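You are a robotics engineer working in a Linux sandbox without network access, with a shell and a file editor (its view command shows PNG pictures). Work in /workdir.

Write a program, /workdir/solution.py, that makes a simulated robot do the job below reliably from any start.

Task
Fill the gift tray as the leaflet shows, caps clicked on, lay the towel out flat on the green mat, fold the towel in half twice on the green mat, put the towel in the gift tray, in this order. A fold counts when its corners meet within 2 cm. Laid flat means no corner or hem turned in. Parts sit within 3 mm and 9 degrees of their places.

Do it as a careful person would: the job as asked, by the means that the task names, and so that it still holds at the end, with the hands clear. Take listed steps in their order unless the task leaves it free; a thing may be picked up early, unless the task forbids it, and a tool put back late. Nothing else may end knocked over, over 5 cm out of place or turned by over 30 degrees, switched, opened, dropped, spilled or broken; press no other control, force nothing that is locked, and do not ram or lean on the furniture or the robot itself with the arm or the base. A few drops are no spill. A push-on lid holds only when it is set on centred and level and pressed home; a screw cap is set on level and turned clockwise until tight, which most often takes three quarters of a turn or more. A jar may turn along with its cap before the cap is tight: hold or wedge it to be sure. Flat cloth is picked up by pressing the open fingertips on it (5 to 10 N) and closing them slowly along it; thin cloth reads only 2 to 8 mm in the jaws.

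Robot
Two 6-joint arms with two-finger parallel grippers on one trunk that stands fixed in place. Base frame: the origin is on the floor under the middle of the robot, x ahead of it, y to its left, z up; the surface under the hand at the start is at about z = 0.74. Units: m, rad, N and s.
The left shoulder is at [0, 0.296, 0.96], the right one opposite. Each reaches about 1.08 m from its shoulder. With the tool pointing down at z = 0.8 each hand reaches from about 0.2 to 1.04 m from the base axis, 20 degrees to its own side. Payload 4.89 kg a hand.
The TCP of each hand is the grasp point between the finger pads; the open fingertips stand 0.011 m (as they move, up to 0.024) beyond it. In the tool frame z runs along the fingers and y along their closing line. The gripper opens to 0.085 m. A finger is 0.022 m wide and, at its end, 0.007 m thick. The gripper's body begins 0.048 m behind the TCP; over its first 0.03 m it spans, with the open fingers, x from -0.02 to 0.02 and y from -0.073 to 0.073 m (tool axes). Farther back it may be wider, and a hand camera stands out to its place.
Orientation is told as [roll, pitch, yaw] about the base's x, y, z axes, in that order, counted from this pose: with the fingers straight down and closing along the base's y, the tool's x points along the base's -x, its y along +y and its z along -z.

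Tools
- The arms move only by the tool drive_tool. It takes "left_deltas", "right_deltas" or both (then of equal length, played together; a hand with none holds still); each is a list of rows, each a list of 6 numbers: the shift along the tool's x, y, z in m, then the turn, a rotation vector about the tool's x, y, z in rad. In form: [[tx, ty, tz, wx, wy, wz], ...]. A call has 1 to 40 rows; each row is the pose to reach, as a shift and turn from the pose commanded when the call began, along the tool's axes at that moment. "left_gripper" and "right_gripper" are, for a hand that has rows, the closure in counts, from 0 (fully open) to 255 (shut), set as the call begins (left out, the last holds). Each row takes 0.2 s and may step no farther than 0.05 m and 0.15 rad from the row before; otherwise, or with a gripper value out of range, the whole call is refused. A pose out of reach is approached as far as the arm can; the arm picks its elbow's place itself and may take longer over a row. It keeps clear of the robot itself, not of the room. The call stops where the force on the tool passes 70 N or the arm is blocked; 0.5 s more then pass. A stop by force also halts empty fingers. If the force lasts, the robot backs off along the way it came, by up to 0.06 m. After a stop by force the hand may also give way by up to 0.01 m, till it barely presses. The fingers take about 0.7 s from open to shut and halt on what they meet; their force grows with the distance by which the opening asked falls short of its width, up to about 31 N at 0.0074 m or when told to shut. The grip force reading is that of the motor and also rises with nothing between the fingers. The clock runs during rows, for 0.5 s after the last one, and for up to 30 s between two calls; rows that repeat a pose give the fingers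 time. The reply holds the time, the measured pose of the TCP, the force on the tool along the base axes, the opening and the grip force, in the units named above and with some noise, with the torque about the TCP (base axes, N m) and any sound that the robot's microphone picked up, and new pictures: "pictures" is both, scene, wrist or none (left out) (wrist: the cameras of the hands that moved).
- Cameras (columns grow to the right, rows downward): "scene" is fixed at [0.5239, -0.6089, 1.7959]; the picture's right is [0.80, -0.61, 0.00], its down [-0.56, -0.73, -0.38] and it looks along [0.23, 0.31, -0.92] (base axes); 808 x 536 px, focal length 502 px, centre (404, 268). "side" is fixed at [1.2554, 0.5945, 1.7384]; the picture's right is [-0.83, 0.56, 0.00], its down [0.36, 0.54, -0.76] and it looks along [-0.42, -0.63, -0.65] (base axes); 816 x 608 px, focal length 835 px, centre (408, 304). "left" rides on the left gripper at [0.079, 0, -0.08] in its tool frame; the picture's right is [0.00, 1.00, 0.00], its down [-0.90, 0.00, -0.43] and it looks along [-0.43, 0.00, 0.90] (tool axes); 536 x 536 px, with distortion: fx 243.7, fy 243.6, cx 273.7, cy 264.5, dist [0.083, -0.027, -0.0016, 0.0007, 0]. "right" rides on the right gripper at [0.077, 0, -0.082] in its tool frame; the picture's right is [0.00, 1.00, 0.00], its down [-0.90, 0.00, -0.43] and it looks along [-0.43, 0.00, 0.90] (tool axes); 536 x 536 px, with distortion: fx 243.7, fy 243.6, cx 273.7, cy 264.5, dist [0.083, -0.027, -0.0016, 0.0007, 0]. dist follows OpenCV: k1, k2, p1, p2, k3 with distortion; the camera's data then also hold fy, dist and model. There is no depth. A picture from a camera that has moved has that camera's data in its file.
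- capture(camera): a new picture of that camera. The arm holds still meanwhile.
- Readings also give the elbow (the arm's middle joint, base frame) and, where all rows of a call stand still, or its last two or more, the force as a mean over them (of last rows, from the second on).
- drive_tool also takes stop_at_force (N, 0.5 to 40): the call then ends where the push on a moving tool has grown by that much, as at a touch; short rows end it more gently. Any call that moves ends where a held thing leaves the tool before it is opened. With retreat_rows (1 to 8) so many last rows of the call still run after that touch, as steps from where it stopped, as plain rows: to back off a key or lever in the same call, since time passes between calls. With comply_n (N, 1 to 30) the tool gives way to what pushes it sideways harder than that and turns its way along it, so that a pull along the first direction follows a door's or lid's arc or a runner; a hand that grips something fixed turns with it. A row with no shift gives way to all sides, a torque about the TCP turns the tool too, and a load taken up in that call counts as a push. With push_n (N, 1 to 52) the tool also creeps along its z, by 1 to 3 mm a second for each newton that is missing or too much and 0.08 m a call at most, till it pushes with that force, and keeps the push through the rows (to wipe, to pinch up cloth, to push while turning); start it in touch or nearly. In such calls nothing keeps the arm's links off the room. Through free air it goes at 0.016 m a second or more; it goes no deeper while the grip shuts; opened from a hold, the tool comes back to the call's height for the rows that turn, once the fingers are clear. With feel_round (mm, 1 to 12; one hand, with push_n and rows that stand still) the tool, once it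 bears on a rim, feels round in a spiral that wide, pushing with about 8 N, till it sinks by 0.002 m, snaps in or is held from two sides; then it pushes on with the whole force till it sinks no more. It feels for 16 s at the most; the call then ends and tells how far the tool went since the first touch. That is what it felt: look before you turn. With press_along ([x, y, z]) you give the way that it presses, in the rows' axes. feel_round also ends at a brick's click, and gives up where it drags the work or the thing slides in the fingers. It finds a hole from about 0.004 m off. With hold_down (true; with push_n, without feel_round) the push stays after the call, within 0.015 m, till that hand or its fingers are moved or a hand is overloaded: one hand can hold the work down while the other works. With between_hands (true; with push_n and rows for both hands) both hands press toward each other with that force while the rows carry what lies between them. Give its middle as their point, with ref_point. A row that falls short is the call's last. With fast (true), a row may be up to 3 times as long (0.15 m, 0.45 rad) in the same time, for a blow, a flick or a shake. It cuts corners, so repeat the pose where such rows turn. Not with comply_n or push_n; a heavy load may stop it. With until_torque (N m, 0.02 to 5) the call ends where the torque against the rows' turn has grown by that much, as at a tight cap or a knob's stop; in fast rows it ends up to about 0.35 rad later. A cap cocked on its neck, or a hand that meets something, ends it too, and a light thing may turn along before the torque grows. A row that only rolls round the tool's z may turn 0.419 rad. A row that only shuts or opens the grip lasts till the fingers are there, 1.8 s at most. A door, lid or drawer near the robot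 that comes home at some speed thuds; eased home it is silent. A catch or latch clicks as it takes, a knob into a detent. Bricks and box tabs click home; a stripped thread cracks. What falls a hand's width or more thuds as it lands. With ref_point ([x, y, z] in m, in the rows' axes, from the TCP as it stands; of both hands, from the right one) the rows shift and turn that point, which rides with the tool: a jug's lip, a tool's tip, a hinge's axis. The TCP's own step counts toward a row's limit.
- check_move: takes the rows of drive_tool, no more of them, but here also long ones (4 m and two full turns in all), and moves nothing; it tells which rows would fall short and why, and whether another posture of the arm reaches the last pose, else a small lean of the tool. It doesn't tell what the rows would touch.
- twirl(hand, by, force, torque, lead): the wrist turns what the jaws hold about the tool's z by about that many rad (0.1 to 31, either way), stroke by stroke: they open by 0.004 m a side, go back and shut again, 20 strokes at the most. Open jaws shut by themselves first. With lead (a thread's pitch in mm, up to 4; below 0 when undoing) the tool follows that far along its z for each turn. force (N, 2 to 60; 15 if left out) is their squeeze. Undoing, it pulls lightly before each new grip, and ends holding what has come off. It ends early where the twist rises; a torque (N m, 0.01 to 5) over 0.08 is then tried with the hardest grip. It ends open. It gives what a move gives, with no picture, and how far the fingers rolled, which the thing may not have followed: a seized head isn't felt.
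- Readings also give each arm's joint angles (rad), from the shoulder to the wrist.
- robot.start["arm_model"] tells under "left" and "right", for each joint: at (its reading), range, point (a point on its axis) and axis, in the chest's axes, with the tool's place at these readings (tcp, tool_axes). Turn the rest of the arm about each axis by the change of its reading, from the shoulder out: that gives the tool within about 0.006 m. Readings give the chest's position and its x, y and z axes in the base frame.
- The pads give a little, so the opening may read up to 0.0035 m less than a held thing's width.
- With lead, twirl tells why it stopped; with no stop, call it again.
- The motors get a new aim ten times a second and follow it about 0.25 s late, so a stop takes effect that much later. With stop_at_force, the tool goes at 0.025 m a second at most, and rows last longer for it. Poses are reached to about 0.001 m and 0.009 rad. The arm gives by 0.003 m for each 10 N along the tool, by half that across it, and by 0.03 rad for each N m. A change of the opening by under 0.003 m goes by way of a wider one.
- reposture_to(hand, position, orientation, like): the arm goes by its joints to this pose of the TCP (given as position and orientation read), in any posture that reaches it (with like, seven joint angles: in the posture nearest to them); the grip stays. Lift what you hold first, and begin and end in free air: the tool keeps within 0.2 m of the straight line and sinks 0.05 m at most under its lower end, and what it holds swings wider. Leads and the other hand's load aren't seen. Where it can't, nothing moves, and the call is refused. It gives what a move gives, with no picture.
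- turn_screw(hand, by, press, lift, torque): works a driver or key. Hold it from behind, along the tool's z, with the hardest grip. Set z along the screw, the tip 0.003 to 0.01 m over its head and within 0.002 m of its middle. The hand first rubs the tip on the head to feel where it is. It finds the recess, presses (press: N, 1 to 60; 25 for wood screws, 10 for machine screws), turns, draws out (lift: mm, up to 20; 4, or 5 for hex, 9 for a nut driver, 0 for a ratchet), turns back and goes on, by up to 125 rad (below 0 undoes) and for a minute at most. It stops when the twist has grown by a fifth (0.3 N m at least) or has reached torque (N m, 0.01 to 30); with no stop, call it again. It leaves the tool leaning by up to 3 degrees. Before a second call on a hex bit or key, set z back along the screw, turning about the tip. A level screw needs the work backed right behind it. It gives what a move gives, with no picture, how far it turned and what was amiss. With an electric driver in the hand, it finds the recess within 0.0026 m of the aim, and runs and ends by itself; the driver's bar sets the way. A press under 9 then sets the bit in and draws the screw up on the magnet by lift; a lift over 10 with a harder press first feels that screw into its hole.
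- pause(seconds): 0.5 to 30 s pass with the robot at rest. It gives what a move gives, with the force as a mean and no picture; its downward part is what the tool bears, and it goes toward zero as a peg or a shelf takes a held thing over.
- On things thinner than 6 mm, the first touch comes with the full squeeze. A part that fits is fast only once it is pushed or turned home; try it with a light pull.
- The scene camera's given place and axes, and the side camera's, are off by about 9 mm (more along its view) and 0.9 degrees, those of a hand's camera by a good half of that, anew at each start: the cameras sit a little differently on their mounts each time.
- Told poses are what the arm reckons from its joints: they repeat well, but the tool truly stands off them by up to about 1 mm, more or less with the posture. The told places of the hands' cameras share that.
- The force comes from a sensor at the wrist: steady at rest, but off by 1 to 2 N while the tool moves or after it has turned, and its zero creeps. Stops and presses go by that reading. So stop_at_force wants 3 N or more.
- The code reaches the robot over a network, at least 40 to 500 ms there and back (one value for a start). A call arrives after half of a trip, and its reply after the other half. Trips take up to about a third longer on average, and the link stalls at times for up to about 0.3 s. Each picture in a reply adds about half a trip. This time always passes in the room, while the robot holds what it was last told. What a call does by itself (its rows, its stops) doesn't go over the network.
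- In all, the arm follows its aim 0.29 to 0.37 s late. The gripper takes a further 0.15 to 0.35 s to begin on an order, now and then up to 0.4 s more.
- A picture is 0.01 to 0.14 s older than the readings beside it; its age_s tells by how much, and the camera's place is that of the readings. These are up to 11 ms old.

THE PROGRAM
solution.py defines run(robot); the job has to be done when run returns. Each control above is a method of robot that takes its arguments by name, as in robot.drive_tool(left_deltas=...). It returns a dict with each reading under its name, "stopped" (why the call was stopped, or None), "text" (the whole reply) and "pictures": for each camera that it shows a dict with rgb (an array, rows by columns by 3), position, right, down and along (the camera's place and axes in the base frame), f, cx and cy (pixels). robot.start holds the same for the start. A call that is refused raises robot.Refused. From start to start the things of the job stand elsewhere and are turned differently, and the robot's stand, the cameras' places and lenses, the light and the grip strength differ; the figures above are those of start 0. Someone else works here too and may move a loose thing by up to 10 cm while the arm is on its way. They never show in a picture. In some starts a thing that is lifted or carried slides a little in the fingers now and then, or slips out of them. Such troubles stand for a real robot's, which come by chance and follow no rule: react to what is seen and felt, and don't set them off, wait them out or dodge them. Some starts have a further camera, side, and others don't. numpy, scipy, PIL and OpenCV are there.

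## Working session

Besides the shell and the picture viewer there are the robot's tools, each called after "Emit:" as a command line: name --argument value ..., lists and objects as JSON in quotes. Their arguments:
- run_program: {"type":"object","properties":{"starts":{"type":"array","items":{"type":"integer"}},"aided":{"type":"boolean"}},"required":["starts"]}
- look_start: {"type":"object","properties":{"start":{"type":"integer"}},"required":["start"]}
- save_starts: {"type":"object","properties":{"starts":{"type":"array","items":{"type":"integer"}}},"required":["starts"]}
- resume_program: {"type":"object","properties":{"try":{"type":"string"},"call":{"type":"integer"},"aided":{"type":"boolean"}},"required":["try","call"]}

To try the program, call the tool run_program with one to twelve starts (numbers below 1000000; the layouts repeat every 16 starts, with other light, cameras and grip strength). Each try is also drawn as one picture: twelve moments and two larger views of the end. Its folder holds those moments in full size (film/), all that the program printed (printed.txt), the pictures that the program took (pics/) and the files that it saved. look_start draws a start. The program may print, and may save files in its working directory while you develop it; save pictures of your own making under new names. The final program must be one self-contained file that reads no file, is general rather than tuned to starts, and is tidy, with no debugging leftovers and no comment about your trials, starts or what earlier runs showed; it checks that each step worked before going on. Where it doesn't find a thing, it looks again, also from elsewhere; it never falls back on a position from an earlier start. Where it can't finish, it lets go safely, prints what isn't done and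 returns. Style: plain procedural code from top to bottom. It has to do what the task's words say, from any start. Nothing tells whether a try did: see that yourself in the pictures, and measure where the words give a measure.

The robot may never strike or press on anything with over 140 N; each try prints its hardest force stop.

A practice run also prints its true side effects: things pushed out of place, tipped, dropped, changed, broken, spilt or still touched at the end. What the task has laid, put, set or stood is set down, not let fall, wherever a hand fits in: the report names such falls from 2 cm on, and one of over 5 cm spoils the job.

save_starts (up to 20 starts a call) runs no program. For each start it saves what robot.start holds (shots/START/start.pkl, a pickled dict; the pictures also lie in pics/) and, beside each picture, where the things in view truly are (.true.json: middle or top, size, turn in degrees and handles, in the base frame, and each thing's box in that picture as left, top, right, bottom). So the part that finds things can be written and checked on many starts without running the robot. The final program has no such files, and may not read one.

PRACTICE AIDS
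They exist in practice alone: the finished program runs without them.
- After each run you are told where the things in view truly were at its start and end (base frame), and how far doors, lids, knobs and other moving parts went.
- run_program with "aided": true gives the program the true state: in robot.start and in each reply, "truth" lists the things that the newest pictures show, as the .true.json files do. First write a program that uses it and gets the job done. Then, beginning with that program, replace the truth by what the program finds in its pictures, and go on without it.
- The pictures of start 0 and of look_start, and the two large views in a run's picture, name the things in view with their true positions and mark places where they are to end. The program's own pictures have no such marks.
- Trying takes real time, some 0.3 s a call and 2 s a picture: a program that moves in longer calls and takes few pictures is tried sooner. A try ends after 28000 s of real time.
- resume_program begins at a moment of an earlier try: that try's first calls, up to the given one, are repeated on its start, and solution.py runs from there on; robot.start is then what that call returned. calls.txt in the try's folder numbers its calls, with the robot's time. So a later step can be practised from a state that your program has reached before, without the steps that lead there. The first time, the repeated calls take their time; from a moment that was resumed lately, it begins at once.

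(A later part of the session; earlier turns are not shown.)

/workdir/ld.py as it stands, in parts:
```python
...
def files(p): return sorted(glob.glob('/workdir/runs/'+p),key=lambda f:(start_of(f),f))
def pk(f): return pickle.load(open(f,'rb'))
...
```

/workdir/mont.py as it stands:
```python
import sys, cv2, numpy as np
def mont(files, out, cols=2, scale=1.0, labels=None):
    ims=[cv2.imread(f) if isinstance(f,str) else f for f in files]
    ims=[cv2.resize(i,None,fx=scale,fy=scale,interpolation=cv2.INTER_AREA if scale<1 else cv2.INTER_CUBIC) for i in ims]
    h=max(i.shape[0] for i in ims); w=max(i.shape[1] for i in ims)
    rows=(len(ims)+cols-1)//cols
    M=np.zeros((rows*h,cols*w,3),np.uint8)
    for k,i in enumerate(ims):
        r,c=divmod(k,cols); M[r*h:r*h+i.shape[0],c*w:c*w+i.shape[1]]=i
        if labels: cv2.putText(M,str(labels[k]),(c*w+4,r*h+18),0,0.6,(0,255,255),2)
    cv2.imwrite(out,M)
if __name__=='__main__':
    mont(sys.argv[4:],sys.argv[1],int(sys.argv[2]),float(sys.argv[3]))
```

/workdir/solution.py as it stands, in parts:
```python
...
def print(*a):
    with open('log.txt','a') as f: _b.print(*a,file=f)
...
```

```bash
cd /workdir && cat src/towel.py src/e3.py
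```

```text
# ---------------------------------------------------------------- seeing the towel

TOWEL_SIZE = np.array([0.275, 0.41])
CLOTH_TOP = TABLE + 0.003
PINCH_INSET = 0.035
PINCH_WIDTH = 0.065
SINGLE_LAYER = 0.0082


class Slipped(Exception):
    """A hand does not hold what it should."""


def other(hand):
    return "right" if hand == "left" else "left"


def towel_outline(view, z=CLOTH_TOP):
    """The towel's outline seen from above, one point every millimetre, or None."""
    grid = plan_grid(on_mat(0, -0.03), 0.28, 0.48, z, 0.001)
    red, blue = colour_ratios(view["rgb"], 0.8)
    purple = sample(np.where(free_pixels(view) > 0, blue + 0.3 * red, -1).astype(np.float32), project(view, grid))
    patch = largest_patch(cv2.morphologyEx(np.uint8(purple > 0.12), cv2.MORPH_OPEN, np.ones((3, 3))))
    if patch.sum() < 5000:
        return None
    border = max(cv2.findContours(np.uint8(patch), cv2.RETR_EXTERNAL, cv2.CHAIN_APPROX_NONE)[0], key=len)[:, 0]
    points = ndimage.gaussian_filter1d(grid[border[:, 1], border[:, 0]], 1.0, axis=0, mode="wrap")
    if area(points) < 0:
        points = points[::-1]
    length = np.r_[0, np.cumsum(np.linalg.norm(np.diff(points, axis=0), axis=1))]
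    return np.column_stack([np.interp(np.arange(0, length[-1], 0.001), length, points[:, k]) for k in range(3)])


def area(points):
    following = np.roll(points, -1, axis=0)
    return float(np.sum(points[:, 0] * following[:, 1] - points[:, 1] * following[:, 0]) / 2)


def outline_tips(points, view):
    """The pointed places of an outline, the likeliest corners of the towel first."""
    shade = np.log(cv2.GaussianBlur(view["rgb"].astype(np.float32), (0, 0), 0.7).sum(axis=2) + 10)
    inside = np.stack(np.meshgrid(*[np.linspace(0.006, 0.036, 10)] * 2), axis=-1)
    ahead, behind = np.roll(points, -25, axis=0) - points, np.roll(points, 25, axis=0) - points
    angles = np.arctan2(np.cross(ahead, behind)[:, 2], np.sum(ahead * behind, axis=1)) % (2 * math.pi)
    tips = []
    for i in np.flatnonzero((angles == ndimage.minimum_filter1d(angles, 41, mode="wrap")) & (angles < 2.4)):
        legs, bend = [], 0.0
        for way in (1, -1):
            leg = points[(i + way * np.arange(5, 36)) % len(points)]
            legs.append(unit(leg[-1] - leg[0]))
            bend += np.abs(np.cross(leg - leg[0], legs[-1])[:, 2]).max()
        angle = math.acos(np.clip(legs[0] @ legs[1], -1, 1))
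        creases = sample(shade, project(view, points[i] + inside @ legs)).std()
        tips.append({"point": points[i], "legs": legs, "inward": bearing(legs[0] + legs[1]), "angle": angle,
                     "doubt": abs(angle - math.pi / 2) + 100 * bend + 3 * creases})
    return sorted(tips, key=lambda tip: tip["doubt"])


def see_towel(hand, target, distance=0.42):
    """Outline and tips of the towel from above; looks again from higher up where it finds none."""
    for extra in (0.0, 0.08):
        view = look_from(hand, *viewpoint(hand, target, distance + extra, 0.0), grip=0)
        points = towel_outline(view)
        keep("towel", (view, dev_towel(), state["mat"][0], points))
        if points is not None:
            return points, outline_tips(points, view)
    raise GiveUp("the towel is nowhere to be seen")


def fitted_rectangle(points):
    """Corners of the smallest rectangle round an outline: far left, near left, near right, far right."""
    middle, sides, angle = cv2.minAreaRect(points[:, :2].astype(np.float32))
    corners = rectangle(vec(*middle, CLOTH_TOP), sides[0] / 2, sides[1] / 2, math.radians(angle))
    return np.roll(corners, -np.argmax((corners - corners.mean(axis=0)) @ heading(state["mat"][1] + math.pi / 4)), axis=0)


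def lies_flat(points):
    corners = fitted_rectangle(points)
    sides = np.sort([norm(corners[0] - corners[1]), norm(corners[1] - corners[2])])
    gaps = [np.linalg.norm(points - corner, axis=1).min() for corner in corners]
    print("   flat?", sides.round(4), np.round(gaps, 4), round(area(points) / TOWEL_SIZE.prod(), 3))
    return max(gaps) < 0.012 and (sides > TOWEL_SIZE - 0.008).all() and area(points) > 0.96 * TOWEL_SIZE.prod()


# ---------------------------------------------------------------- handling cloth

def fingertip_pose(tip, axes, width=0.0):
    return tip - axes[:, 2] * tip_length(width), axes


def pinch_axes(hand, point, inward, later=()):
    """Tool axes for a pinch whose ridge runs along inward, such that the wrist can follow the later directions."""
    options = []
    for flip in (0.0, math.pi):
        arm = arm_posture(hand, point, hand_axes())[0]
        roll = wrap(inward + flip - arm)
        if any(abs(roll + wrap(angle - inward)) > 2.85 for angle in later):
            continue
        for lean in np.arange(-0.6, 0.41, 0.05):
            axes = hand_axes(inward + flip, lean)
            if all(in_reach(hand, *fingertip_pose(at_height(point, z), axes)) for z in (TABLE, TABLE + 0.06)):
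                options.append((abs(lean) + 0.05 * flip + 0.02 * abs(roll), flip, axes))
    return min(options, key=lambda option: option[0])[1:] if options else None


def pinch(hand, point, inward, later=(), width=PINCH_WIDTH, force=7):
    """Press the open fingertips on the cloth and close them; the hand stays down on the table."""
    found = pinch_axes(hand, point, inward, later)
    if found is None:
        raise Slipped("out of reach")
    state["flip"][hand], axes = found
    travel({hand: [fingertip_pose(at_height(point, TABLE + z), axes, width) for z in (0.075, 0.018)]},
           grips={hand: counts(width)})
    move(hand, *fingertip_pose(at_height(point, TABLE - 0.005), axes, width), step=0.004, stop_at_force=5)
    set_grip(hand, 255, rows=4, push_n=force)
    show("pinched", hand)
    shift(hand, UP * 0.004)


def holding(hand, tip, inward, tilt=0.0):
    """The pose in which a hand holds its pinch at tip with the ridge along inward; tilt points the fingers ahead."""
    axes = turn([0.0, -tilt, 0.0]) @ hand_axes(inward + state["flip"][hand])
    return fingertip_pose(tip, stretched_to(hand, tip - axes[:, 2] * 0.024, axes))


def carry_cloth(paths, step=0.025, rest=0):
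    """Move pinches through waypoints (tip, inward) and make sure that the cloth has come along."""
    reply = travel({hand: [holding(hand, *goal) for goal in path] for hand, path in paths.items()}, step=step, rest=rest)
    show("carried"); dev_towel()
    if reply["stopped"] or min(opening(hand) for hand in paths) < 0.0015:
        raise Slipped("the towel left the fingers")


def let_go(hands, width=0.05):
    drive({hand: [aim(hand)] * 4 for hand in hands}, {hand: counts(width) for hand in hands})
    clear = {hand: aim(hand)[0] - aim(hand)[1][:, 2] * 0.07 for hand in hands}
    travel({hand: [(clear[hand], stretched_to(hand, clear[hand], aim(hand)[1]))] for hand in hands}, step=0.02)


def fingertip(hand):
    point, axes = aim(hand)
    return point + axes[:, 2] * tip_length(0.0)


def both_hands(path, half, inward, **options):
    """Carry two pinches side by side through places (x on the mat, height)."""
    carry_cloth({hand: [(on_mat(x, side * half, TABLE + z), inward[hand]) for x, z in path]
                 for hand, side in zip(HANDS, (1, -1))}, **options)


def facing(way):
    """The directions of the two ridges when the cloth trails the hands, or hangs between them (way 0)."""
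    return {hand: state["mat"][1] + math.atan2(-side, -way) for hand, side in zip(HANDS, (1, -1))}


def pinch_corner(hand, tip, later=()):
    pinch(hand, tip["point"] + heading(tip["inward"]) * PINCH_INSET, tip["inward"], later)


def lift_corner(hand, tip, later=()):
    pinch_corner(hand, tip, later)
    carry_cloth({hand: [(at_height(fingertip(hand), TABLE + 0.04), tip["inward"])]}, step=0.01)


def pull_taut(x, inward):
    """Hang the towel from both hands and draw them apart till it is taut; returns half of the span that is not."""
    half = min(norm(fingertip("left") - fingertip("right")) / 2 - 0.005, 0.15)
    both_hands([(x, 0.31)], half, inward, rest=3)
    reply = travel({hand: [holding(hand, on_mat(x, side * 0.21, TABLE + 0.31), inward[hand])]
                    for hand, side in zip(HANDS, (1, -1))}, step=0.005, stop_at_force=3)
    half = norm(fingertip("left") - fingertip("right")) / 2
    show("taut %.3f" % (2 * half)); dev_towel()
    if not reply["stopped"]:
        raise Slipped("the towel does not come taut")
    return half - 0.009


def draw_toward_robot(half, inward, depth, end):
    both_hands([(0.15, depth + 0.04)], half, inward, rest=4)
    both_hands([(0.1, depth - 0.02), (-0.1, 0.06), (end + 0.03, 0.03), (end, 0.012)], half, inward)


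def draw_over_table_edge(half, inward):
    """Let the towel hang in front of the table and draw it over the edge, which combs its hem out."""
    both_hands([(-0.29, 0.31), (-0.29, 0.07), (-0.2, 0.05), (0.07, 0.035), (0.112, 0.01)], half, inward)


def drag_out(tip):
    """Hang the towel from the left hand and draw it over the mat, so that its lowest corner trails flat."""
    back = state["mat"][1] - math.pi / 2
    carry_cloth({"left": [(at_height(fingertip("left"), TABLE + 0.04), tip["inward"])]}, step=0.01)
    carry_cloth({"left": [(on_mat(-0.05, 0.0, TABLE + 0.36), tip["inward"]), (on_mat(-0.05, 0.0, TABLE + 0.5), tip["inward"]),
                          (on_mat(-0.05, -0.02, TABLE + 0.5), back), (on_mat(-0.05, -0.18, TABLE + 0.5), back)]}, step=0.035, rest=4)
    end = on_mat(-0.04, 0.32, TABLE + 0.03)
    carry_cloth({"left": [(on_mat(-0.04, -0.13, TABLE + 0.44), back), (on_mat(-0.04, 0.12, TABLE + 0.25), back), (end, back)]})
    trailing = max(see_towel("right", on_mat(-0.02, -0.03), 0.36)[1], key=lambda t: norm(t["point"] - end))
    return trailing, norm(trailing["point"] - end)


def take_diagonal(tips):
    """Find a corner with the left hand and drag the towel out by it; returns the opposite corner and its distance."""
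    for _ in range(3):
        park("right")
        tips = [t for t in tips if pinch_axes("left", t["point"] + heading(t["inward"]) * PINCH_INSET, t["inward"])][:3]
        if not tips:
            break
        for tip in tips:
            pinch_corner("left", tip)
            if 0.0015 < opening("left") < SINGLE_LAYER or tip is tips[-1]:
                break
            let_go(["left"])
        corner, length = drag_out(tip)
        print("   trailing", corner["point"].round(3), round(length, 3), round(corner["angle"], 2), round(corner["doubt"], 2))
        if length > norm(TOWEL_SIZE) - PINCH_INSET - 0.03:
            return corner, length
        let_go(["left"])
        tips = [corner]
    raise Slipped("no corner was caught")


def open_out(tips):
    """By way of the diagonal, get a long edge into the hands and draw the towel out by it."""
    corner, length = take_diagonal(tips)
    diagonal = unit(at_height(fingertip("left") - corner["point"], 0))
    short_leg = min(corner["legs"], key=lambda leg: leg @ diagonal)
    mover, side = ("right", -1) if np.cross(diagonal, short_leg)[2] > 0 else ("left", 1)
    print("   mover", mover, [round(float(leg @ diagonal), 2) for leg in corner["legs"]])
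    lift_corner("right", corner, later=[facing(0)["right"]])
    half = min(length - PINCH_INSET + 0.015, 0.43) / 2
    both_hands([(-0.1, 0.27), (-0.22, 0.27)], half, facing(0), rest=3)
    both_hands([(-0.18, 0.21), (0.02, 0.06), (0.11, 0.012)], half, facing(0))
    let_go([mover])
    tips = see_towel(mover, on_mat(-0.03, 0.05 * side), 0.32)[1]
    lift_corner(mover, min(tips, key=lambda t: norm(t["point"] - on_mat(-0.11, 0.07 * side))), later=[facing(-1)[mover]])
    draw_toward_robot(pull_taut(0.0, facing(-1)), facing(-1), 0.25, -0.2)
    let_go(HANDS)


def towel_corners(tips):
    """Far left, near left, near right and far right corner."""
    return [max(tips, key=lambda t: t["point"] @ heading(state["mat"][1] + angle))["point"]
            for angle in np.radians([45, 135, 225, 315])]


def slide_onto_mat(tips, width):
    """Press on the two far corners and slide the towel to the middle of the mat, which draws it smooth."""
    corners = towel_corners(tips)
    along = unit(corners[0] - corners[3])
    inward = np.cross(UP, along)
    half = norm(corners[0] - corners[3]) / 2 - 0.015 - width / 2
    paths = {}
    for hand, corner, side in (("left", corners[0], 1), ("right", corners[3], -1)):
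        start = corner - along * side * (0.015 + width / 2) + inward * 0.02
        end = on_mat(0.105, side * (half + 0.004), TABLE + 0.003)
        axes = next(axes for axes in (hand_axes(state["mat"][1], lean) for lean in np.arange(0.0, 0.45, 0.05))
                    if in_reach(hand, *fingertip_pose(end + UP * 0.05, axes)))
        travel({hand: [fingertip_pose(at_height(start, TABLE + z), axes, width) for z in (0.075, 0.018)]},
               grips={hand: counts(width)})
        move(hand, *fingertip_pose(at_height(start, TABLE - 0.005), axes, width), step=0.004, stop_at_force=4)
        paths[hand] = [(aim(hand)[0] + at_height(end - start, 0), axes)]
    travel(paths, step=0.01, push_n=5)
    show("slid")
    let_go(HANDS, width)


def lay_flat():
    V = layout()
    width = (0.0, 0.035)[V // 2 % 2]
    again = False
    for attempt in range(3):
        park("left")
        points, tips = see_towel("right", on_mat(0, 0))
        if area(points) > 0.9 * TOWEL_SIZE.prod() and (lies_flat(points) or True):
            return points, tips
        try:
            again = not again and area(points) > 0.7 * TOWEL_SIZE.prod()
            if again:
                for hand, side in (("right", -1), ("left", 1)):
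                    tip = max(tips, key=lambda t: t["point"] @ heading(state["mat"][1] + math.atan2(side, -1)))
                    lift_corner(hand, tip, later=[facing(-1)[hand]])
                draw_toward_robot(pull_taut(0.0, facing(-1)), facing(-1), 0.25, -0.2)
                let_go(HANDS)
            else:
                open_out(tips)
            park("left")
            points, tips = see_towel("right", on_mat(-0.05, 0))
            if area(points) > 0.6 * TOWEL_SIZE.prod():
                slide_onto_mat(tips, width)
        except Slipped as trouble:
            print("SLIP", trouble)
            let_go(HANDS)
    raise GiveUp("the towel does not lie flat")


def lay_crease(places, ridges, way, depth, run):
    """Draw a towel that hangs by its crease down along x, the hands ending at the given places."""
    tilt = 0.7 if way < 0 else 0.0
    def stage(back, height, share):
        return {hand: [(place + heading(state["mat"][1]) * -way * back + UP * height, ridges[hand], tilt * share)]
                for hand, place in places.items()}
    carry_cloth(stage(run, depth + 0.035, 0.0), rest=4)
    stages = [stage(run - 0.03, depth - 0.01, 0.0), stage(0.25 * run, 0.05, 0.8), stage(0.0, 0.022, 1.0), stage(0.0, 0.016, 1.0)]
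    carry_cloth({hand: [s[hand][0] for s in stages] for hand in places}, step=0.02)
    let_go(list(places), 0.035)


def fold_twice(tips):
    V = layout()
    way = (-1, 1)[V % 2]
    corners = towel_corners(tips)
    middles = {"left": (corners[0] + corners[1]) / 2, "right": (corners[2] + corners[3]) / 2}
    along = unit(middles["left"] - middles["right"])
    for hand, side in zip(HANDS, (1, -1)):
        pinch(hand, middles[hand] - along * side * 0.018, bearing(-along * side), width=0.055)
    half = norm(middles["left"] - middles["right"]) / 2 - 0.018
    carry_cloth({hand: [(at_height(fingertip(hand), TABLE + 0.17), facing(0)[hand])] for hand in HANDS})
    lay_crease({hand: on_mat(-0.12, side * half) for hand, side in zip(HANDS, (1, -1))}, facing(0), -1, 0.135, 0.25)
    park("left")
    points, tips = see_towel("right", on_mat(-0.05, 0))
    corners = towel_corners(tips)
    across = bearing(corners[0] + corners[3] - corners[1] - corners[2])
    ridge = state["mat"][1] + math.pi / 2
    pinch("right", np.mean(corners, axis=0) + heading(across) * (0.0, 0.015)[V // 4 % 2], across, later=[ridge], width=0.07)
    carry_cloth({"right": [(at_height(fingertip("right"), TABLE + 0.24), across)]})
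    lay_crease({"right": on_mat(0.1 if way > 0 else -0.15, -0.05)}, {"right": ridge}, way, 0.2, 0.29)
    return see_towel("right", on_mat(0, -0.05), 0.3)


def put_in_tray(tips, goal):
    way = (-1, 1)[layout() % 2]
    corners = towel_corners(tips)
    left, right = (corners[0], corners[3]) if way > 0 else (corners[1], corners[2])
    along = unit(left - right)
    pinch("right", (left + right) / 2 + np.cross(UP, along) * way * 0.03, bearing(along), width=0.06)
    carry_cloth({"right": [(at_height(fingertip("right") + np.cross(UP, along) * way * 0.1, TABLE + 0.24), bearing(along))]})
    lay_crease({"right": goal + vec(0.07 if way > 0 else -0.09, 0, 0.006)}, {"right": state["mat"][1] + math.pi / 2}, way, 0.18, 0.29 if way > 0 else 0.2)
    view = look_from("right", *viewpoint("right", goal, 0.3, 0.0))
    keep("towel", (view, dev_towel(), goal, None))

def run(robot):
    begin(robot)
    park('left'); park('right')
    state['mat']=rough_mat(look('scene'))
    snap('scene'); layout()
    calibrate('left'); park('left')
    calibrate('right')
    try:
        points,tips=lay_flat()
        print('FLAT')
        points,tips=fold_twice(tips)
        put_in_tray(tips,on_mat(0.01-0.032,-0.355,0.746))
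    except (GiveUp,Slipped) as e:
        print('GIVEUP',e)
```

View /workdir/start0/pics/000_scene.png

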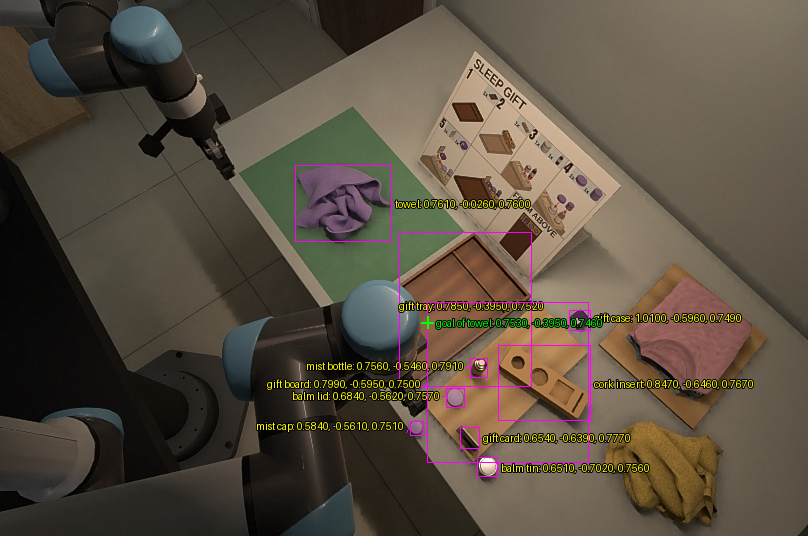

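```bash
cd /workdir && cat tops.py spread.py lg.sh ld.py; ls runs | grep 013; ls runs/013_start0; grep -v "^\[carried" runs/013_start0/log.txt | tail -30 | cut -c1-260
```

```text
import sys,glob,pickle
sys.path.insert(0,'/workdir')
exec(open('/workdir/src/motion.py').read()+open('/workdir/src/camera.py').read()+open('/workdir/src/towel.py').read())
from mont import mont
def top_img(f,cell=0.0015):
    D=pickle.load(open(f,'rb')); v,t,m=D[:3]
    g=plan_grid(m,0.21,0.26,0.745,cell)
    im=sample(v['rgb'],project(v,g))[...,::-1].copy()
    im=np.clip(im*(170/np.percentile(im,90)),0,255).astype(np.uint8)
    if t:
      for k,c in enumerate(t['own_corners']):
        q=on_plane(v,project(v,[c]),0.745)[0]
        px=(int((q[1]-g[0,0,1])/cell),int((q[0]-g[0,0,0])/cell))
        cv2.circle(im,px,4,[(0,0,255),(0,255,255),(255,0,0),(255,255,255)][k],2)
    return im[::-1,::-1].copy(),(t['lies_open'] if t else '')
if __name__=='__main__':
    # tops.py RUN starts(comma) slice scale
    run=sys.argv[1]; a,b=[int(x) if x else None for x in sys.argv[3].split(':')]
    rows=[sorted(glob.glob(f'/workdir/runs/{run}_start{s}*/k*towel.pkl'))[a:b] for s in sys.argv[2].split(',')]
    n=max(map(len,rows)); ims=[];lab=[]
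    for r in rows:
        for f in r:
            im,o=top_img(f); ims.append(im); lab.append(f.split('_start')[1][:-10].replace('/k0',' ')+f' {o}')
        ims+=[np.zeros((10,10,3),np.uint8)]*(n-len(r)); lab+=['']*(n-len(r))
    mont(ims,'/workdir/v/a.png',int(sys.argv[5]) if len(sys.argv)>5 else n,float(sys.argv[4]),lab)
from ld import *
import numpy as np
run=sys.argv[1]; n=int(sys.argv[2])
import collections
G=collections.defaultdict(list)
for f in files(run+'_*/k*towel.pkl'): G[f.split('/')[-2]].append(f)
for d,fs in G.items():
    for f in fs[-n:]:
        t=pk(f)[1]; c=np.array(t['own_corners']); m=c.mean(0)
        sp=max(np.linalg.norm((a-b)[:2]) for a in c for b in c)
        print(d[4:],f[-13:-10],'spread %.0f'%(sp*1000),' '.join('(%.0f %.0f %.0f)'%((q[0]-m[0])*1e3,(q[1]-m[1])*1e3,(q[2]-.74)*1e3) for q in c[np.argsort(-c[:,2])]))
#!/bin/bash
# lg.sh RUN pattern
for d in $(ls -d /workdir/runs/$1_start* | sort -t t -k3 -n); do echo "== ${d##*_start}"; grep -E "$2" $d/log.txt | sed -E 's/real=[0-9]+ //; s/\| ([lr]) \[[^]]*\]/\1/g; s/stop=row [0-9]+ \([a-z]+ hand\): the force[a-z ]*/STOP /; s/stop= //' | cut -c1-${3:-130}; done
import sys,glob,pickle,json,time
sys.path.insert(0,'/workdir')
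from mont import mont
def load_src(*names):
    import builtins
    g=sys._getframe(1).f_globals
    exec(compile(''.join(open('/workdir/src/'+n+'.py').read() for n in names),'src','exec'),g)
    g.setdefault('keep',lambda *a:None)
def true_things(i):
    T={}
    for j in (i%16,i%16+16):
      for c in ['scene','left','right','side']:
        try:
            for t in json.load(open(f'/workdir/shots/{j}/pics/000_{c}.true.json'))['things']:
                T[t['name']+('_top' if 'top' in t else '')]=t
        except FileNotFoundError: pass
    return T
def start_of(f): return int(f.split('_start')[1].split('/')[0].split('_')[0])
def files(p): return sorted(glob.glob('/workdir/runs/'+p),key=lambda f:(start_of(f),f))
def pk(f): return pickle.load(open(f,'rb'))
def data(tag): return files('01[678]_start*/k*_'+tag+'.pkl')
013_start10
013_start11
013_start12
013_start13
013_start14
013_start15
013_start8
013_start9ls: cannot access 'runs/013_start0': No such file or directory
grep: runs/013_start0/log.txt: No such file or directory
```

```bash
cd /workdir && python tops.py 013 8,9,10,11,12,13 -4:-1 0.75 6 && python spread.py 013 3 && cat runs/013_start8/calls.txt | tail -42 | cut -c1-110
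```

```text
start8 008 spread 418 (3 -207 16) (2 209 9) (-6 -209 4) (3 208 3)
start8 009 spread 56 (1 1 18) (11 -33 9) (2 16 8) (-14 17 4)
start8 010 spread 61 (14 -42 26) (-17 9 25) (5 18 20) (-1 15 13)
start9 008 spread 418 (4 209 9) (4 -207 7) (-3 208 3) (-4 -209 3)
start9 009 spread 46 (0 0 20) (1 -9 14) (19 16 5) (-20 -8 3)
start9 010 spread 38 (16 -10 29) (8 -9 22) (-6 13 11) (-18 6 11)
start10 010 spread 417 (2 208 14) (2 -208 14) (-4 -209 4) (1 208 3)
start10 011 spread 45 (9 -0 20) (12 -21 12) (-3 10 10) (-18 12 3)
start10 012 spread 38 (-7 5 29) (12 -24 20) (-1 12 16) (-4 9 10)
start11 008 spread 417 (3 -207 17) (3 208 10) (-3 -209 4) (-2 208 3)
start11 009 spread 39 (-13 1 16) (-10 1 6) (26 7 3) (-3 -9 3)
start11 010 spread 35 (-10 -4 24) (-5 -3 15) (21 12 9) (-4 -4 9)
start12 014 spread 418 (-10 -205 8) (8 206 7) (5 -209 3) (-1 209 3)
start12 015 spread 60 (32 -16 11) (-7 -10 7) (-7 29 3) (-18 -2 3)
start12 016 spread 74 (30 -21 16) (1 -8 11) (-23 30 9) (-10 -1 9)
start13 008 spread 418 (6 -209 14) (2 209 8) (-7 208 3) (-1 -209 3)
start13 009 spread 44 (-14 -2 14) (-10 -5 6) (27 15 3) (-4 -7 3)
start13 010 spread 22 (0 -2 27) (-2 -5 18) (-3 -6 12) (5 14 9)
start14 013 spread 425 (14 209 17) (-5 -196 15) (3 202 3) (-11 -215 3)
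start14 014 spread 63 (6 -1 18) (-14 0 10) (-21 20 3) (29 -19 3)
start14 015 spread 84 (-30 -22 54) (-1 -38 46) (-11 45 34) (44 15 30)
start15 008 spread 401 (-27 -209 28) (10 190 11) (1 182 6) (16 -163 3)
start15 009 spread 74 (7 -6 19) (12 -21 17) (17 39 3) (-37 -12 3)
start15 010 spread 64 (26 -11 28) (-14 33 28) (-38 -5 27) (25 -17 23)
58 167.0 s drive_tool
59 168.9 s drive_tool
60 171.7 s drive_tool
61 173.2 s drive_tool
62 174.8 s drive_tool
63 178.5 s drive_tool
64 181.2 s drive_tool
65 185.2 s drive_tool
66 186.9 s drive_tool
67 191.0 s drive_tool
68 192.0 s drive_tool
69 195.5 s drive_tool
70 197.3 s drive_tool
71 200.8 s drive_tool
72 201.8 s drive_tool
73 204.1 s drive_tool
74 206.8 s drive_tool
75 211.5 s drive_tool
76 213.4 s drive_tool
77 215.0 s drive_tool
78 218.6 s drive_tool
79 222.5 s drive_tool
80 225.1 s drive_tool
81 226.6 s drive_tool
82 229.9 s drive_tool
83 230.9 s drive_tool
84 233.6 s drive_tool
85 237.8 s drive_tool
86 243.0 s drive_tool
87 245.1 s drive_tool
88 246.7 s drive_tool
89 250.6 s drive_tool
90 254.5 s drive_tool
91 255.8 s drive_tool
92 258.9 s drive_tool
93 259.9 s drive_tool
94 262.7 s drive_tool
95 266.8 s drive_tool
96 271.2 s drive_tool
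97 274.1 s drive_tool
98 275.7 s drive_tool
99 279.7 s drive_tool
```

View /workdir/v/a.png

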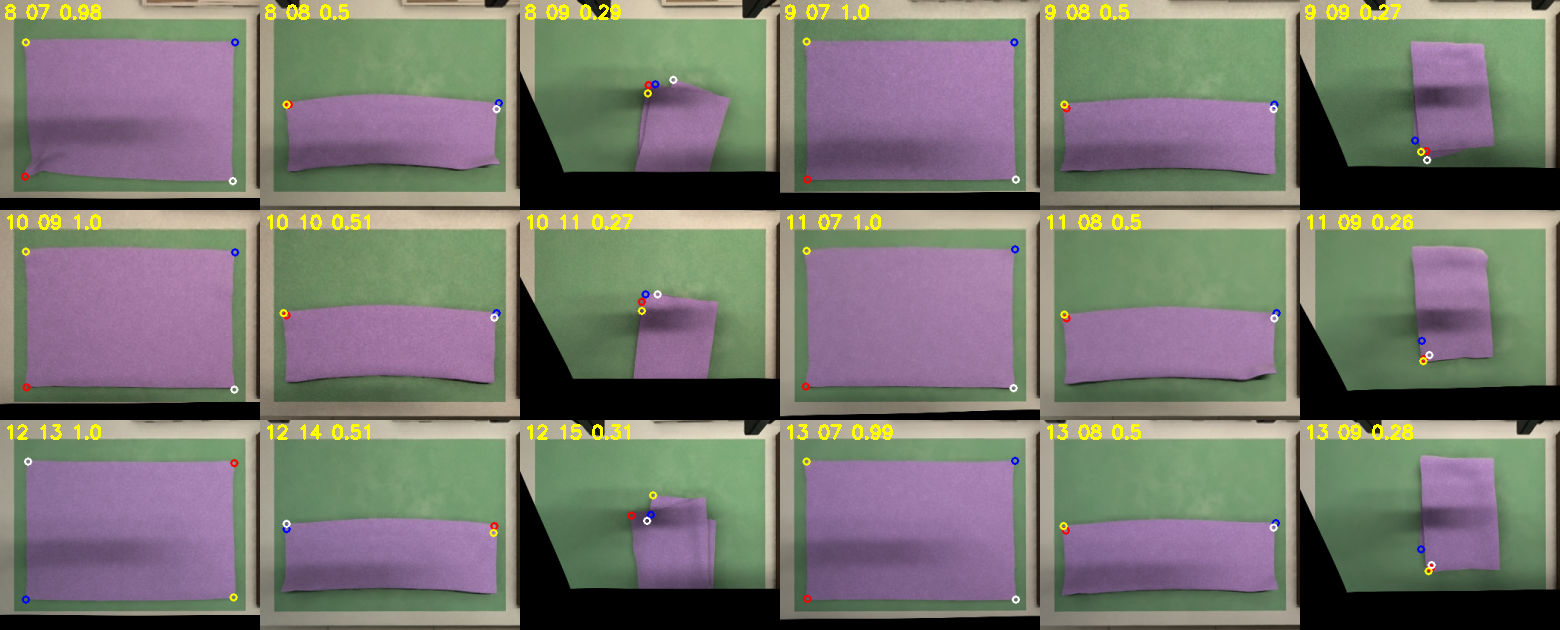

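```bash
cd /workdir && ls runs | grep 012 | tr '\n' ' '; python tops.py 012 0,1,2,3,4,5,6,7 -3: 0.75 6 && python spread.py 012 2; ls runs/012_start0 | head -30; grep -n "def fold" -A32 runs/012_start0/solution.py 2>/dev/null | head -80
```

```text
012_start0 012_start1 012_start2 012_start3 012_start4 012_start5 012_start6 012_start7 start0 009 spread 65 (-9 -7 52) (11 -25 38) (25 5 27) (-26 28 3)
start0 010 spread 89 (-17 -33 65) (24 -13 56) (40 15 46) (-48 31 9)
start1 009 spread 69 (-17 -1 36) (-17 15 11) (42 -21 3) (-7 8 3)
start1 010 spread 91 (4 -49 36) (13 41 13) (5 12 10) (-21 -5 8)
start2 009 spread 79 (21 -2 18) (-45 -5 3) (-9 -2 3) (33 8 3)
start2 010 spread 73 (-14 -3 21) (8 -31 9) (-6 -10 9) (11 42 9)
start3 009 spread 43 (-14 3 33) (8 11 12) (16 -23 3) (-12 10 3)
start3 010 spread 64 (-20 -28 54) (32 10 33) (4 11 29) (-15 7 8)
start4 009 spread 45 (-23 5 29) (11 5 10) (16 -18 8) (-5 7 3)
start4 010 spread 70 (-6 -48 20) (-3 22 20) (10 9 17) (-2 18 9)
start5 009 spread 47 (-0 -29 39) (-11 17 38) (-5 12 13) (17 -1 3)
start5 010 spread 62 (-18 -31 26) (28 5 21) (-15 1 12) (3 27 9)
start6 009 spread 187 (18 64 49) (76 60 32) (-66 -62 3) (-27 -63 3)
start6 010 spread 58 (-16 13 39) (-1 -30 27) (20 -9 10) (-3 28 8)
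start7 009 spread 25 (3 13 52) (11 3 40) (-6 -7 14) (-7 -10 3)
start7 010 spread 71 (8 9 37) (-17 -25 21) (20 36 9) (-11 -20 9)
calls.txt
film
film.png
k001_calib_left.pkl
k002_calib_right.pkl
k003_towel.pkl
k004_towel.pkl
k005_towel.pkl
k006_towel.pkl
k007_towel.pkl
k008_towel.pkl
k009_towel.pkl
k010_towel.pkl
log.txt
pics
printed.txt
solution.py
737:def fold_over(starts, ends, ridges, tilt, width):
738-    """Carry pinches in an arch from their places to the opposite hem and let the flap down on it."""
739-    paths = {}
740-    for hand, start in starts.items():
741-        leg = at_height(ends[hand] - start, 0)
742-        paths[hand] = []
743-        for s in np.linspace(0.1, 1.0, 10):
744-            tip = at_height(start + leg * s, TABLE + 0.02 + 0.3 * norm(leg) * math.sin(math.pi * s ** 0.8))
745-            axes = turn(np.cross(UP, unit(leg)) * tilt * s) @ hand_axes(ridges[hand] + state["flip"][hand])
746-            paths[hand].append(fingertip_pose(tip, stretched_to(hand, tip + UP * 0.024, axes)))
747-    travel(paths, step=0.02, rest=1)
748-    show("folded"); dev_towel()
749-    let_go(list(starts), width)
750-
751-
752:def fold_twice(tips, width):
753-    V = layout()
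754-    tilt = (0.7, 0.0)[V // 4 % 2]
755-    corners = towel_corners(tips)
756-    lift_far_edge(tips, width)
757-    starts = {hand: fingertip(hand) for hand in HANDS}
758-    along = unit(corners[1] - corners[2])
759-    inward = np.cross(along, UP)
760-    ends = {"left": corners[1] - along * 0.016 + inward * 0.01, "right": corners[2] + along * 0.016 + inward * 0.01}
761-    fold_over(starts, ends, facing(0), tilt, 0.04)
762-    park("left")
763-    points, tips = see_towel("right", on_mat(-0.05, 0))
764-    park("right")
765-    corners = towel_corners(tips)
766-    along = unit(corners[0] - corners[1])
767-    pinch_hem("left", corners[1], along, np.cross(along, UP), width, 0.06)
768-    end = corners[2] + unit(corners[3] - corners[2]) * 0.06 + np.cross(UP, along) * 0.01
769-    fold_over({"left": fingertip("left")}, {"left": end}, {"left": bearing(along)}, tilt * 0.5, 0.04)
770-    park("left")
771-    return see_towel("right", on_mat(-0.05, -0.1), 0.3)
772-
773-
774-def put_in_tray(tips, goal):
775-    corners = towel_corners(tips)
776-    along = unit(corners[0] - corners[1])
777-    point = (corners[0] + corners[1]) / 2 + np.cross(along, UP) * 0.04
778-    yaw = bearing(along)
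779-    pinch("right", point, yaw, later=[yaw + math.pi / 2], width=0.07)
780-    carry_cloth({"right": [(at_height(point, TABLE + 0.04), yaw), (at_height(point + np.cross(along, UP) * 0.1, TABLE + 0.24), yaw)]})
781-    yaw += math.pi / 2
782-    carry_cloth({"right": [(goal + vec(0.1, 0, 0.23), yaw)]}, rest=4)
783-    carry_cloth({"right": [(goal + vec(0.08, 0, 0.16), yaw), (goal + vec(-0.04, 0, 0.04), yaw), (goal + vec(-0.08, 0, 0.02), yaw)]})
784-    let_go(["right"], 0.06)
```

View /workdir/v/a.png

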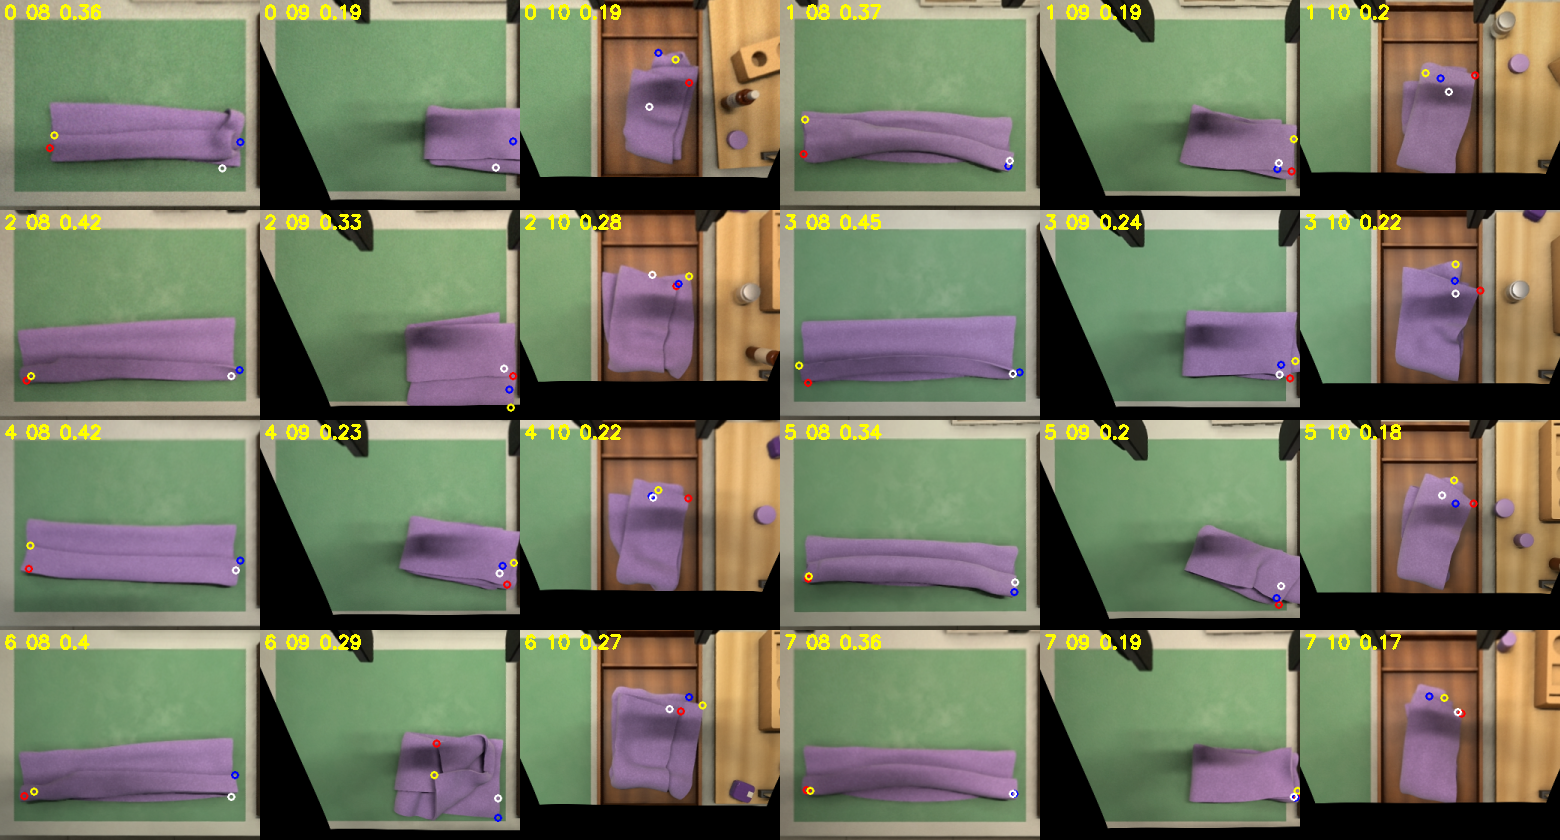

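```bash
cd /workdir && for s in 8 9 10 11 12 13; do echo "== $s"; grep -E "calib|pinched" runs/013_start$s/log.txt | cut -c1-150 | sed -n '1,4p;$p' | cut -c1-120; grep -E "pinched" runs/013_start$s/log.txt | tail -4 | cut -c1-120; done | head -60; grep -n "def pinch_hem" -A8 runs/012_start0/solution.py; grep -n "width = " runs/012_start0/solution.py; python - <<'E'
from ld import *
d=pk(files('013_start9/k001*')[0]); print(type(d),[type(x) for x in d])
E
```

```text
== 8
calib left [-7.000e-04 -1.300e-03 -1.020e-02 -2.500e-03  4.000e-04 -5.300e-03
calib right [ 0.001   0.005  -0.001   0.0047  0.0029 -0.0013  0.7763 -0.0903  0.7392
[pinched] t=76.1 real=107 stop= | l [0.6958, -0.1254, 0.7651] o=0.0047 F=[2.0, 0.5, 6.5] 
[pinched] t=106.3 real=216 stop= | r [0.7282, -0.1827, 0.767] o=0.004 F=[0.8, 1.0, 7.4] 
[pinched] t=258.9 real=711 stop= | r [0.6776, -0.1363, 0.778] o=0.016 F=[0.2, 0.7, 9.0] 
[pinched] t=191.0 real=500 stop= | l [0.7694, 0.1007, 0.7679] o=0.0044 F=[1.4, -0.5, 5.4] 
[pinched] t=200.8 real=534 stop= | r [0.7642, -0.2778, 0.7676] o=0.0044 F=[0.6, 1.2, 6.7] 
[pinched] t=229.9 real=617 stop= | r [0.7144, -0.0946, 0.7713] o=0.0087 F=[0.7, 0.7, 6.1] 
[pinched] t=258.9 real=711 stop= | r [0.6776, -0.1363, 0.778] o=0.016 F=[0.2, 0.7, 9.0] 
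== 9
calib left [-5.700e-03  3.600e-03 -9.100e-03  9.000e-04  4.000e-03  6.000e-04
calib right [ 0.0031  0.001   0.0127 -0.001  -0.0032  0.0072  0.7744 -0.0394  0.7391
[pinched] t=84.8 real=121 stop= | l [0.8193, 0.0766, 0.7669] o=0.0125 F=[1.3, 0.4, 7.9] 
[pinched] t=99.5 real=160 stop= | l [0.732, 0.0172, 0.768] o=0.0064 F=[1.0, 1.9, 7.6] 
[pinched] t=301.1 real=829 stop= | r [0.8657, -0.0737, 0.7756] o=0.0109 F=[-1.1, -0.3, 7.6] 
[pinched] t=225.4 real=606 stop= | l [0.763, 0.1494, 0.7673] o=0.0045 F=[0.1, -0.5, 7.1] 
[pinched] t=236.6 real=641 stop= | r [0.7634, -0.2298, 0.7673] o=0.0045 F=[0.6, 0.0, 8.0] 
[pinched] t=268.8 real=734 stop= | r [0.706, -0.0368, 0.7709] o=0.0131 F=[0.8, -0.7, 7.0] 
[pinched] t=301.1 real=829 stop= | r [0.8657, -0.0737, 0.7756] o=0.0109 F=[-1.1, -0.3, 7.6] 
== 10
calib left [-0.0068  0.0068 -0.0041 -0.0043 -0.0066  0.0051  0.8261 -0.0392  0.7402
calib right [ 0.0013 -0.0032  0.0052 -0.0073 -0.0119 -0.0049  0.8267 -0.04    0.7401
[pinched] t=76.9 real=112 stop= | l [0.7898, 0.0888, 0.7668] o=0.0083 F=[0.3, 0.8, 6.9] 
[pinched] t=116.1 real=231 stop= | l [0.8139, 0.0207, 0.7692] o=0.0063 F=[-0.5, 0.8, 7.3] 
[pinched] t=354.4 real=1018 stop= | r [0.7334, -0.0813, 0.7801] o=0.0152 F=[0.5, -0.9, 6.4] 
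[pinched] t=281.4 real=796 stop= | l [0.8223, 0.1499, 0.767] o=0.0079 F=[-1.0, -0.9, 5.6] 
[pinched] t=295.6 real=847 stop= | r [0.8178, -0.2299, 0.7682] o=0.0059 F=[0.8, 0.5, 7.0] 
[pinched] t=324.5 real=925 stop= | r [0.7626, -0.0396, 0.7725] o=0.0106 F=[0.6, 0.3, 6.5] 
[pinched] t=354.4 real=1018 stop= | r [0.7334, -0.0813, 0.7801] o=0.0152 F=[0.5, -0.9, 6.4] 
== 11
calib left [ 0.003   0.0013  0.0088 -0.0033  0.0065 -0.0111  0.8242 -0.0395  0.7399
calib right [ 0.001  -0.0083 -0.0098  0.0015  0.0068 -0.0097  0.8238 -0.0396  0.7392
[pinched] t=75.0 real=113 stop= | l [0.785, 0.058, 0.7672] o=0.0096 F=[1.1, -1.0, 6.5] 
[pinched] t=88.2 real=151 stop= | l [0.7132, -0.0416, 0.7639] o=0.0044 F=[-1.9, -0.9, 7.4] 
[pinched] t=273.4 real=787 stop= | r [0.9204, -0.0782, 0.7763] o=0.0124 F=[-0.6, 0.4, 7.6] 
[pinched] t=202.7 real=557 stop= | l [0.8176, 0.1499, 0.7674] o=0.006 F=[1.2, 0.7, 7.3] 
[pinched] t=215.2 real=598 stop= | r [0.8154, -0.2314, 0.7681] o=0.0064 F=[1.3, 0.1, 6.3] 
[pinched] t=244.6 real=688 stop= | r [0.7613, -0.0402, 0.771] o=0.0096 F=[0.5, -0.9, 7.2] 
[pinched] t=273.4 real=787 stop= | r [0.9204, -0.0782, 0.7763] o=0.0124 F=[-0.6, 0.4, 7.6] 
== 12
calib left [ 4.100e-03 -1.800e-03 -8.500e-03 -5.700e-03  3.800e-03  0.000e+00
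calib right [-7.000e-04  3.500e-03  8.400e-03  4.100e-03 -5.500e-03 -5.100e-03
[pinched] t=76.8 real=113 stop= | l [0.7027, 0.0434, 0.7668] o=0.0104 F=[-1.5, -0.5, 8.3] 
[pinched] t=92.1 real=153 stop= | l [0.6426, -0.0453, 0.7668] o=0.006 F=[0.6, -0.8, 6.1] 
[pinched] t=475.9 real=1307 stop= | r [0.6817, -0.1419, 0.7766] o=0.0172 F=[-0.5, 1.4, 7.0] 
[pinched] t=404.1 real=1103 stop= | l [0.7647, 0.0981, 0.7676] o=0.006 F=[-0.9, 1.1, 7.1] 
[pinched] t=417.5 real=1140 stop= | r [0.765, -0.2781, 0.7674] o=0.006 F=[-1.5, -0.9, 7.3] 
[pinched] t=447.9 real=1227 stop= | r [0.7216, -0.0899, 0.7706] o=0.01 F=[0.0, 1.2, 6.1] 
[pinched] t=475.9 real=1307 stop= | r [0.6817, -0.1419, 0.7766] o=0.0172 F=[-0.5, 1.4, 7.0] 
== 13
calib left [ 0.004   0.0022  0.0009 -0.0052 -0.0077  0.0033  0.7741 -0.0892  0.7401
calib right [-5.000e-03  1.800e-03  2.500e-03  2.000e-04  1.010e-02 -6.400e-03
[pinched] t=84.4 real=116 stop= | l [0.7043, 0.0204, 0.7642] o=0.0052 F=[-1.8, 1.0, 6.6] 
[pinched] t=114.9 real=227 stop= | r [0.72, -0.1862, 0.7675] o=0.0044 F=[0.3, 0.6, 7.0] 
[pinched] t=283.1 real=789 stop= | r [0.8756, -0.1428, 0.7759] o=0.0124 F=[-0.1, -0.6, 7.6] 
[pinched] t=205.2 real=541 stop= | l [0.7626, 0.0997, 0.7672] o=0.004 F=[0.3, 0.2, 7.3] 
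[pinched] t=218.9 real=588 stop= | r [0.7624, -0.2802, 0.7679] o=0.0076 F=[0.7, -0.1, 7.4] 
[pinched] t=251.9 real=689 stop= | r [0.7215, -0.0878, 0.7708] o=0.0092 F=[1.3, -0.5, 7.4] 
[pinched] t=283.1 real=789 stop= | r [0.8756, -0.1428, 0.7759] o=0.0124 F=[-0.1, -0.6, 7.6] 
685:def pinch_hem(hand, corner, along, inward, width, side_inset=0.016):
686-    """Pinch a ridge that runs along a hem, beside one of its corners."""
687-    point = corner + along * side_inset + inward * (width / 2 + 0.007)
688-    pinch(hand, point, bearing(along), width=width)
689-    carry_cloth({hand: [(at_height(point, TABLE + 0.02), bearing(along))]}, step=0.01)
690-
691-
692-def lift_far_edge(tips, width):
693-    corners = towel_corners(tips)
711:    width = (0.055, 0.045)[V // 2 % 2]
<class 'tuple'> [<class 'list'>, <class 'numpy.ndarray'>, <class 'float'>]
```

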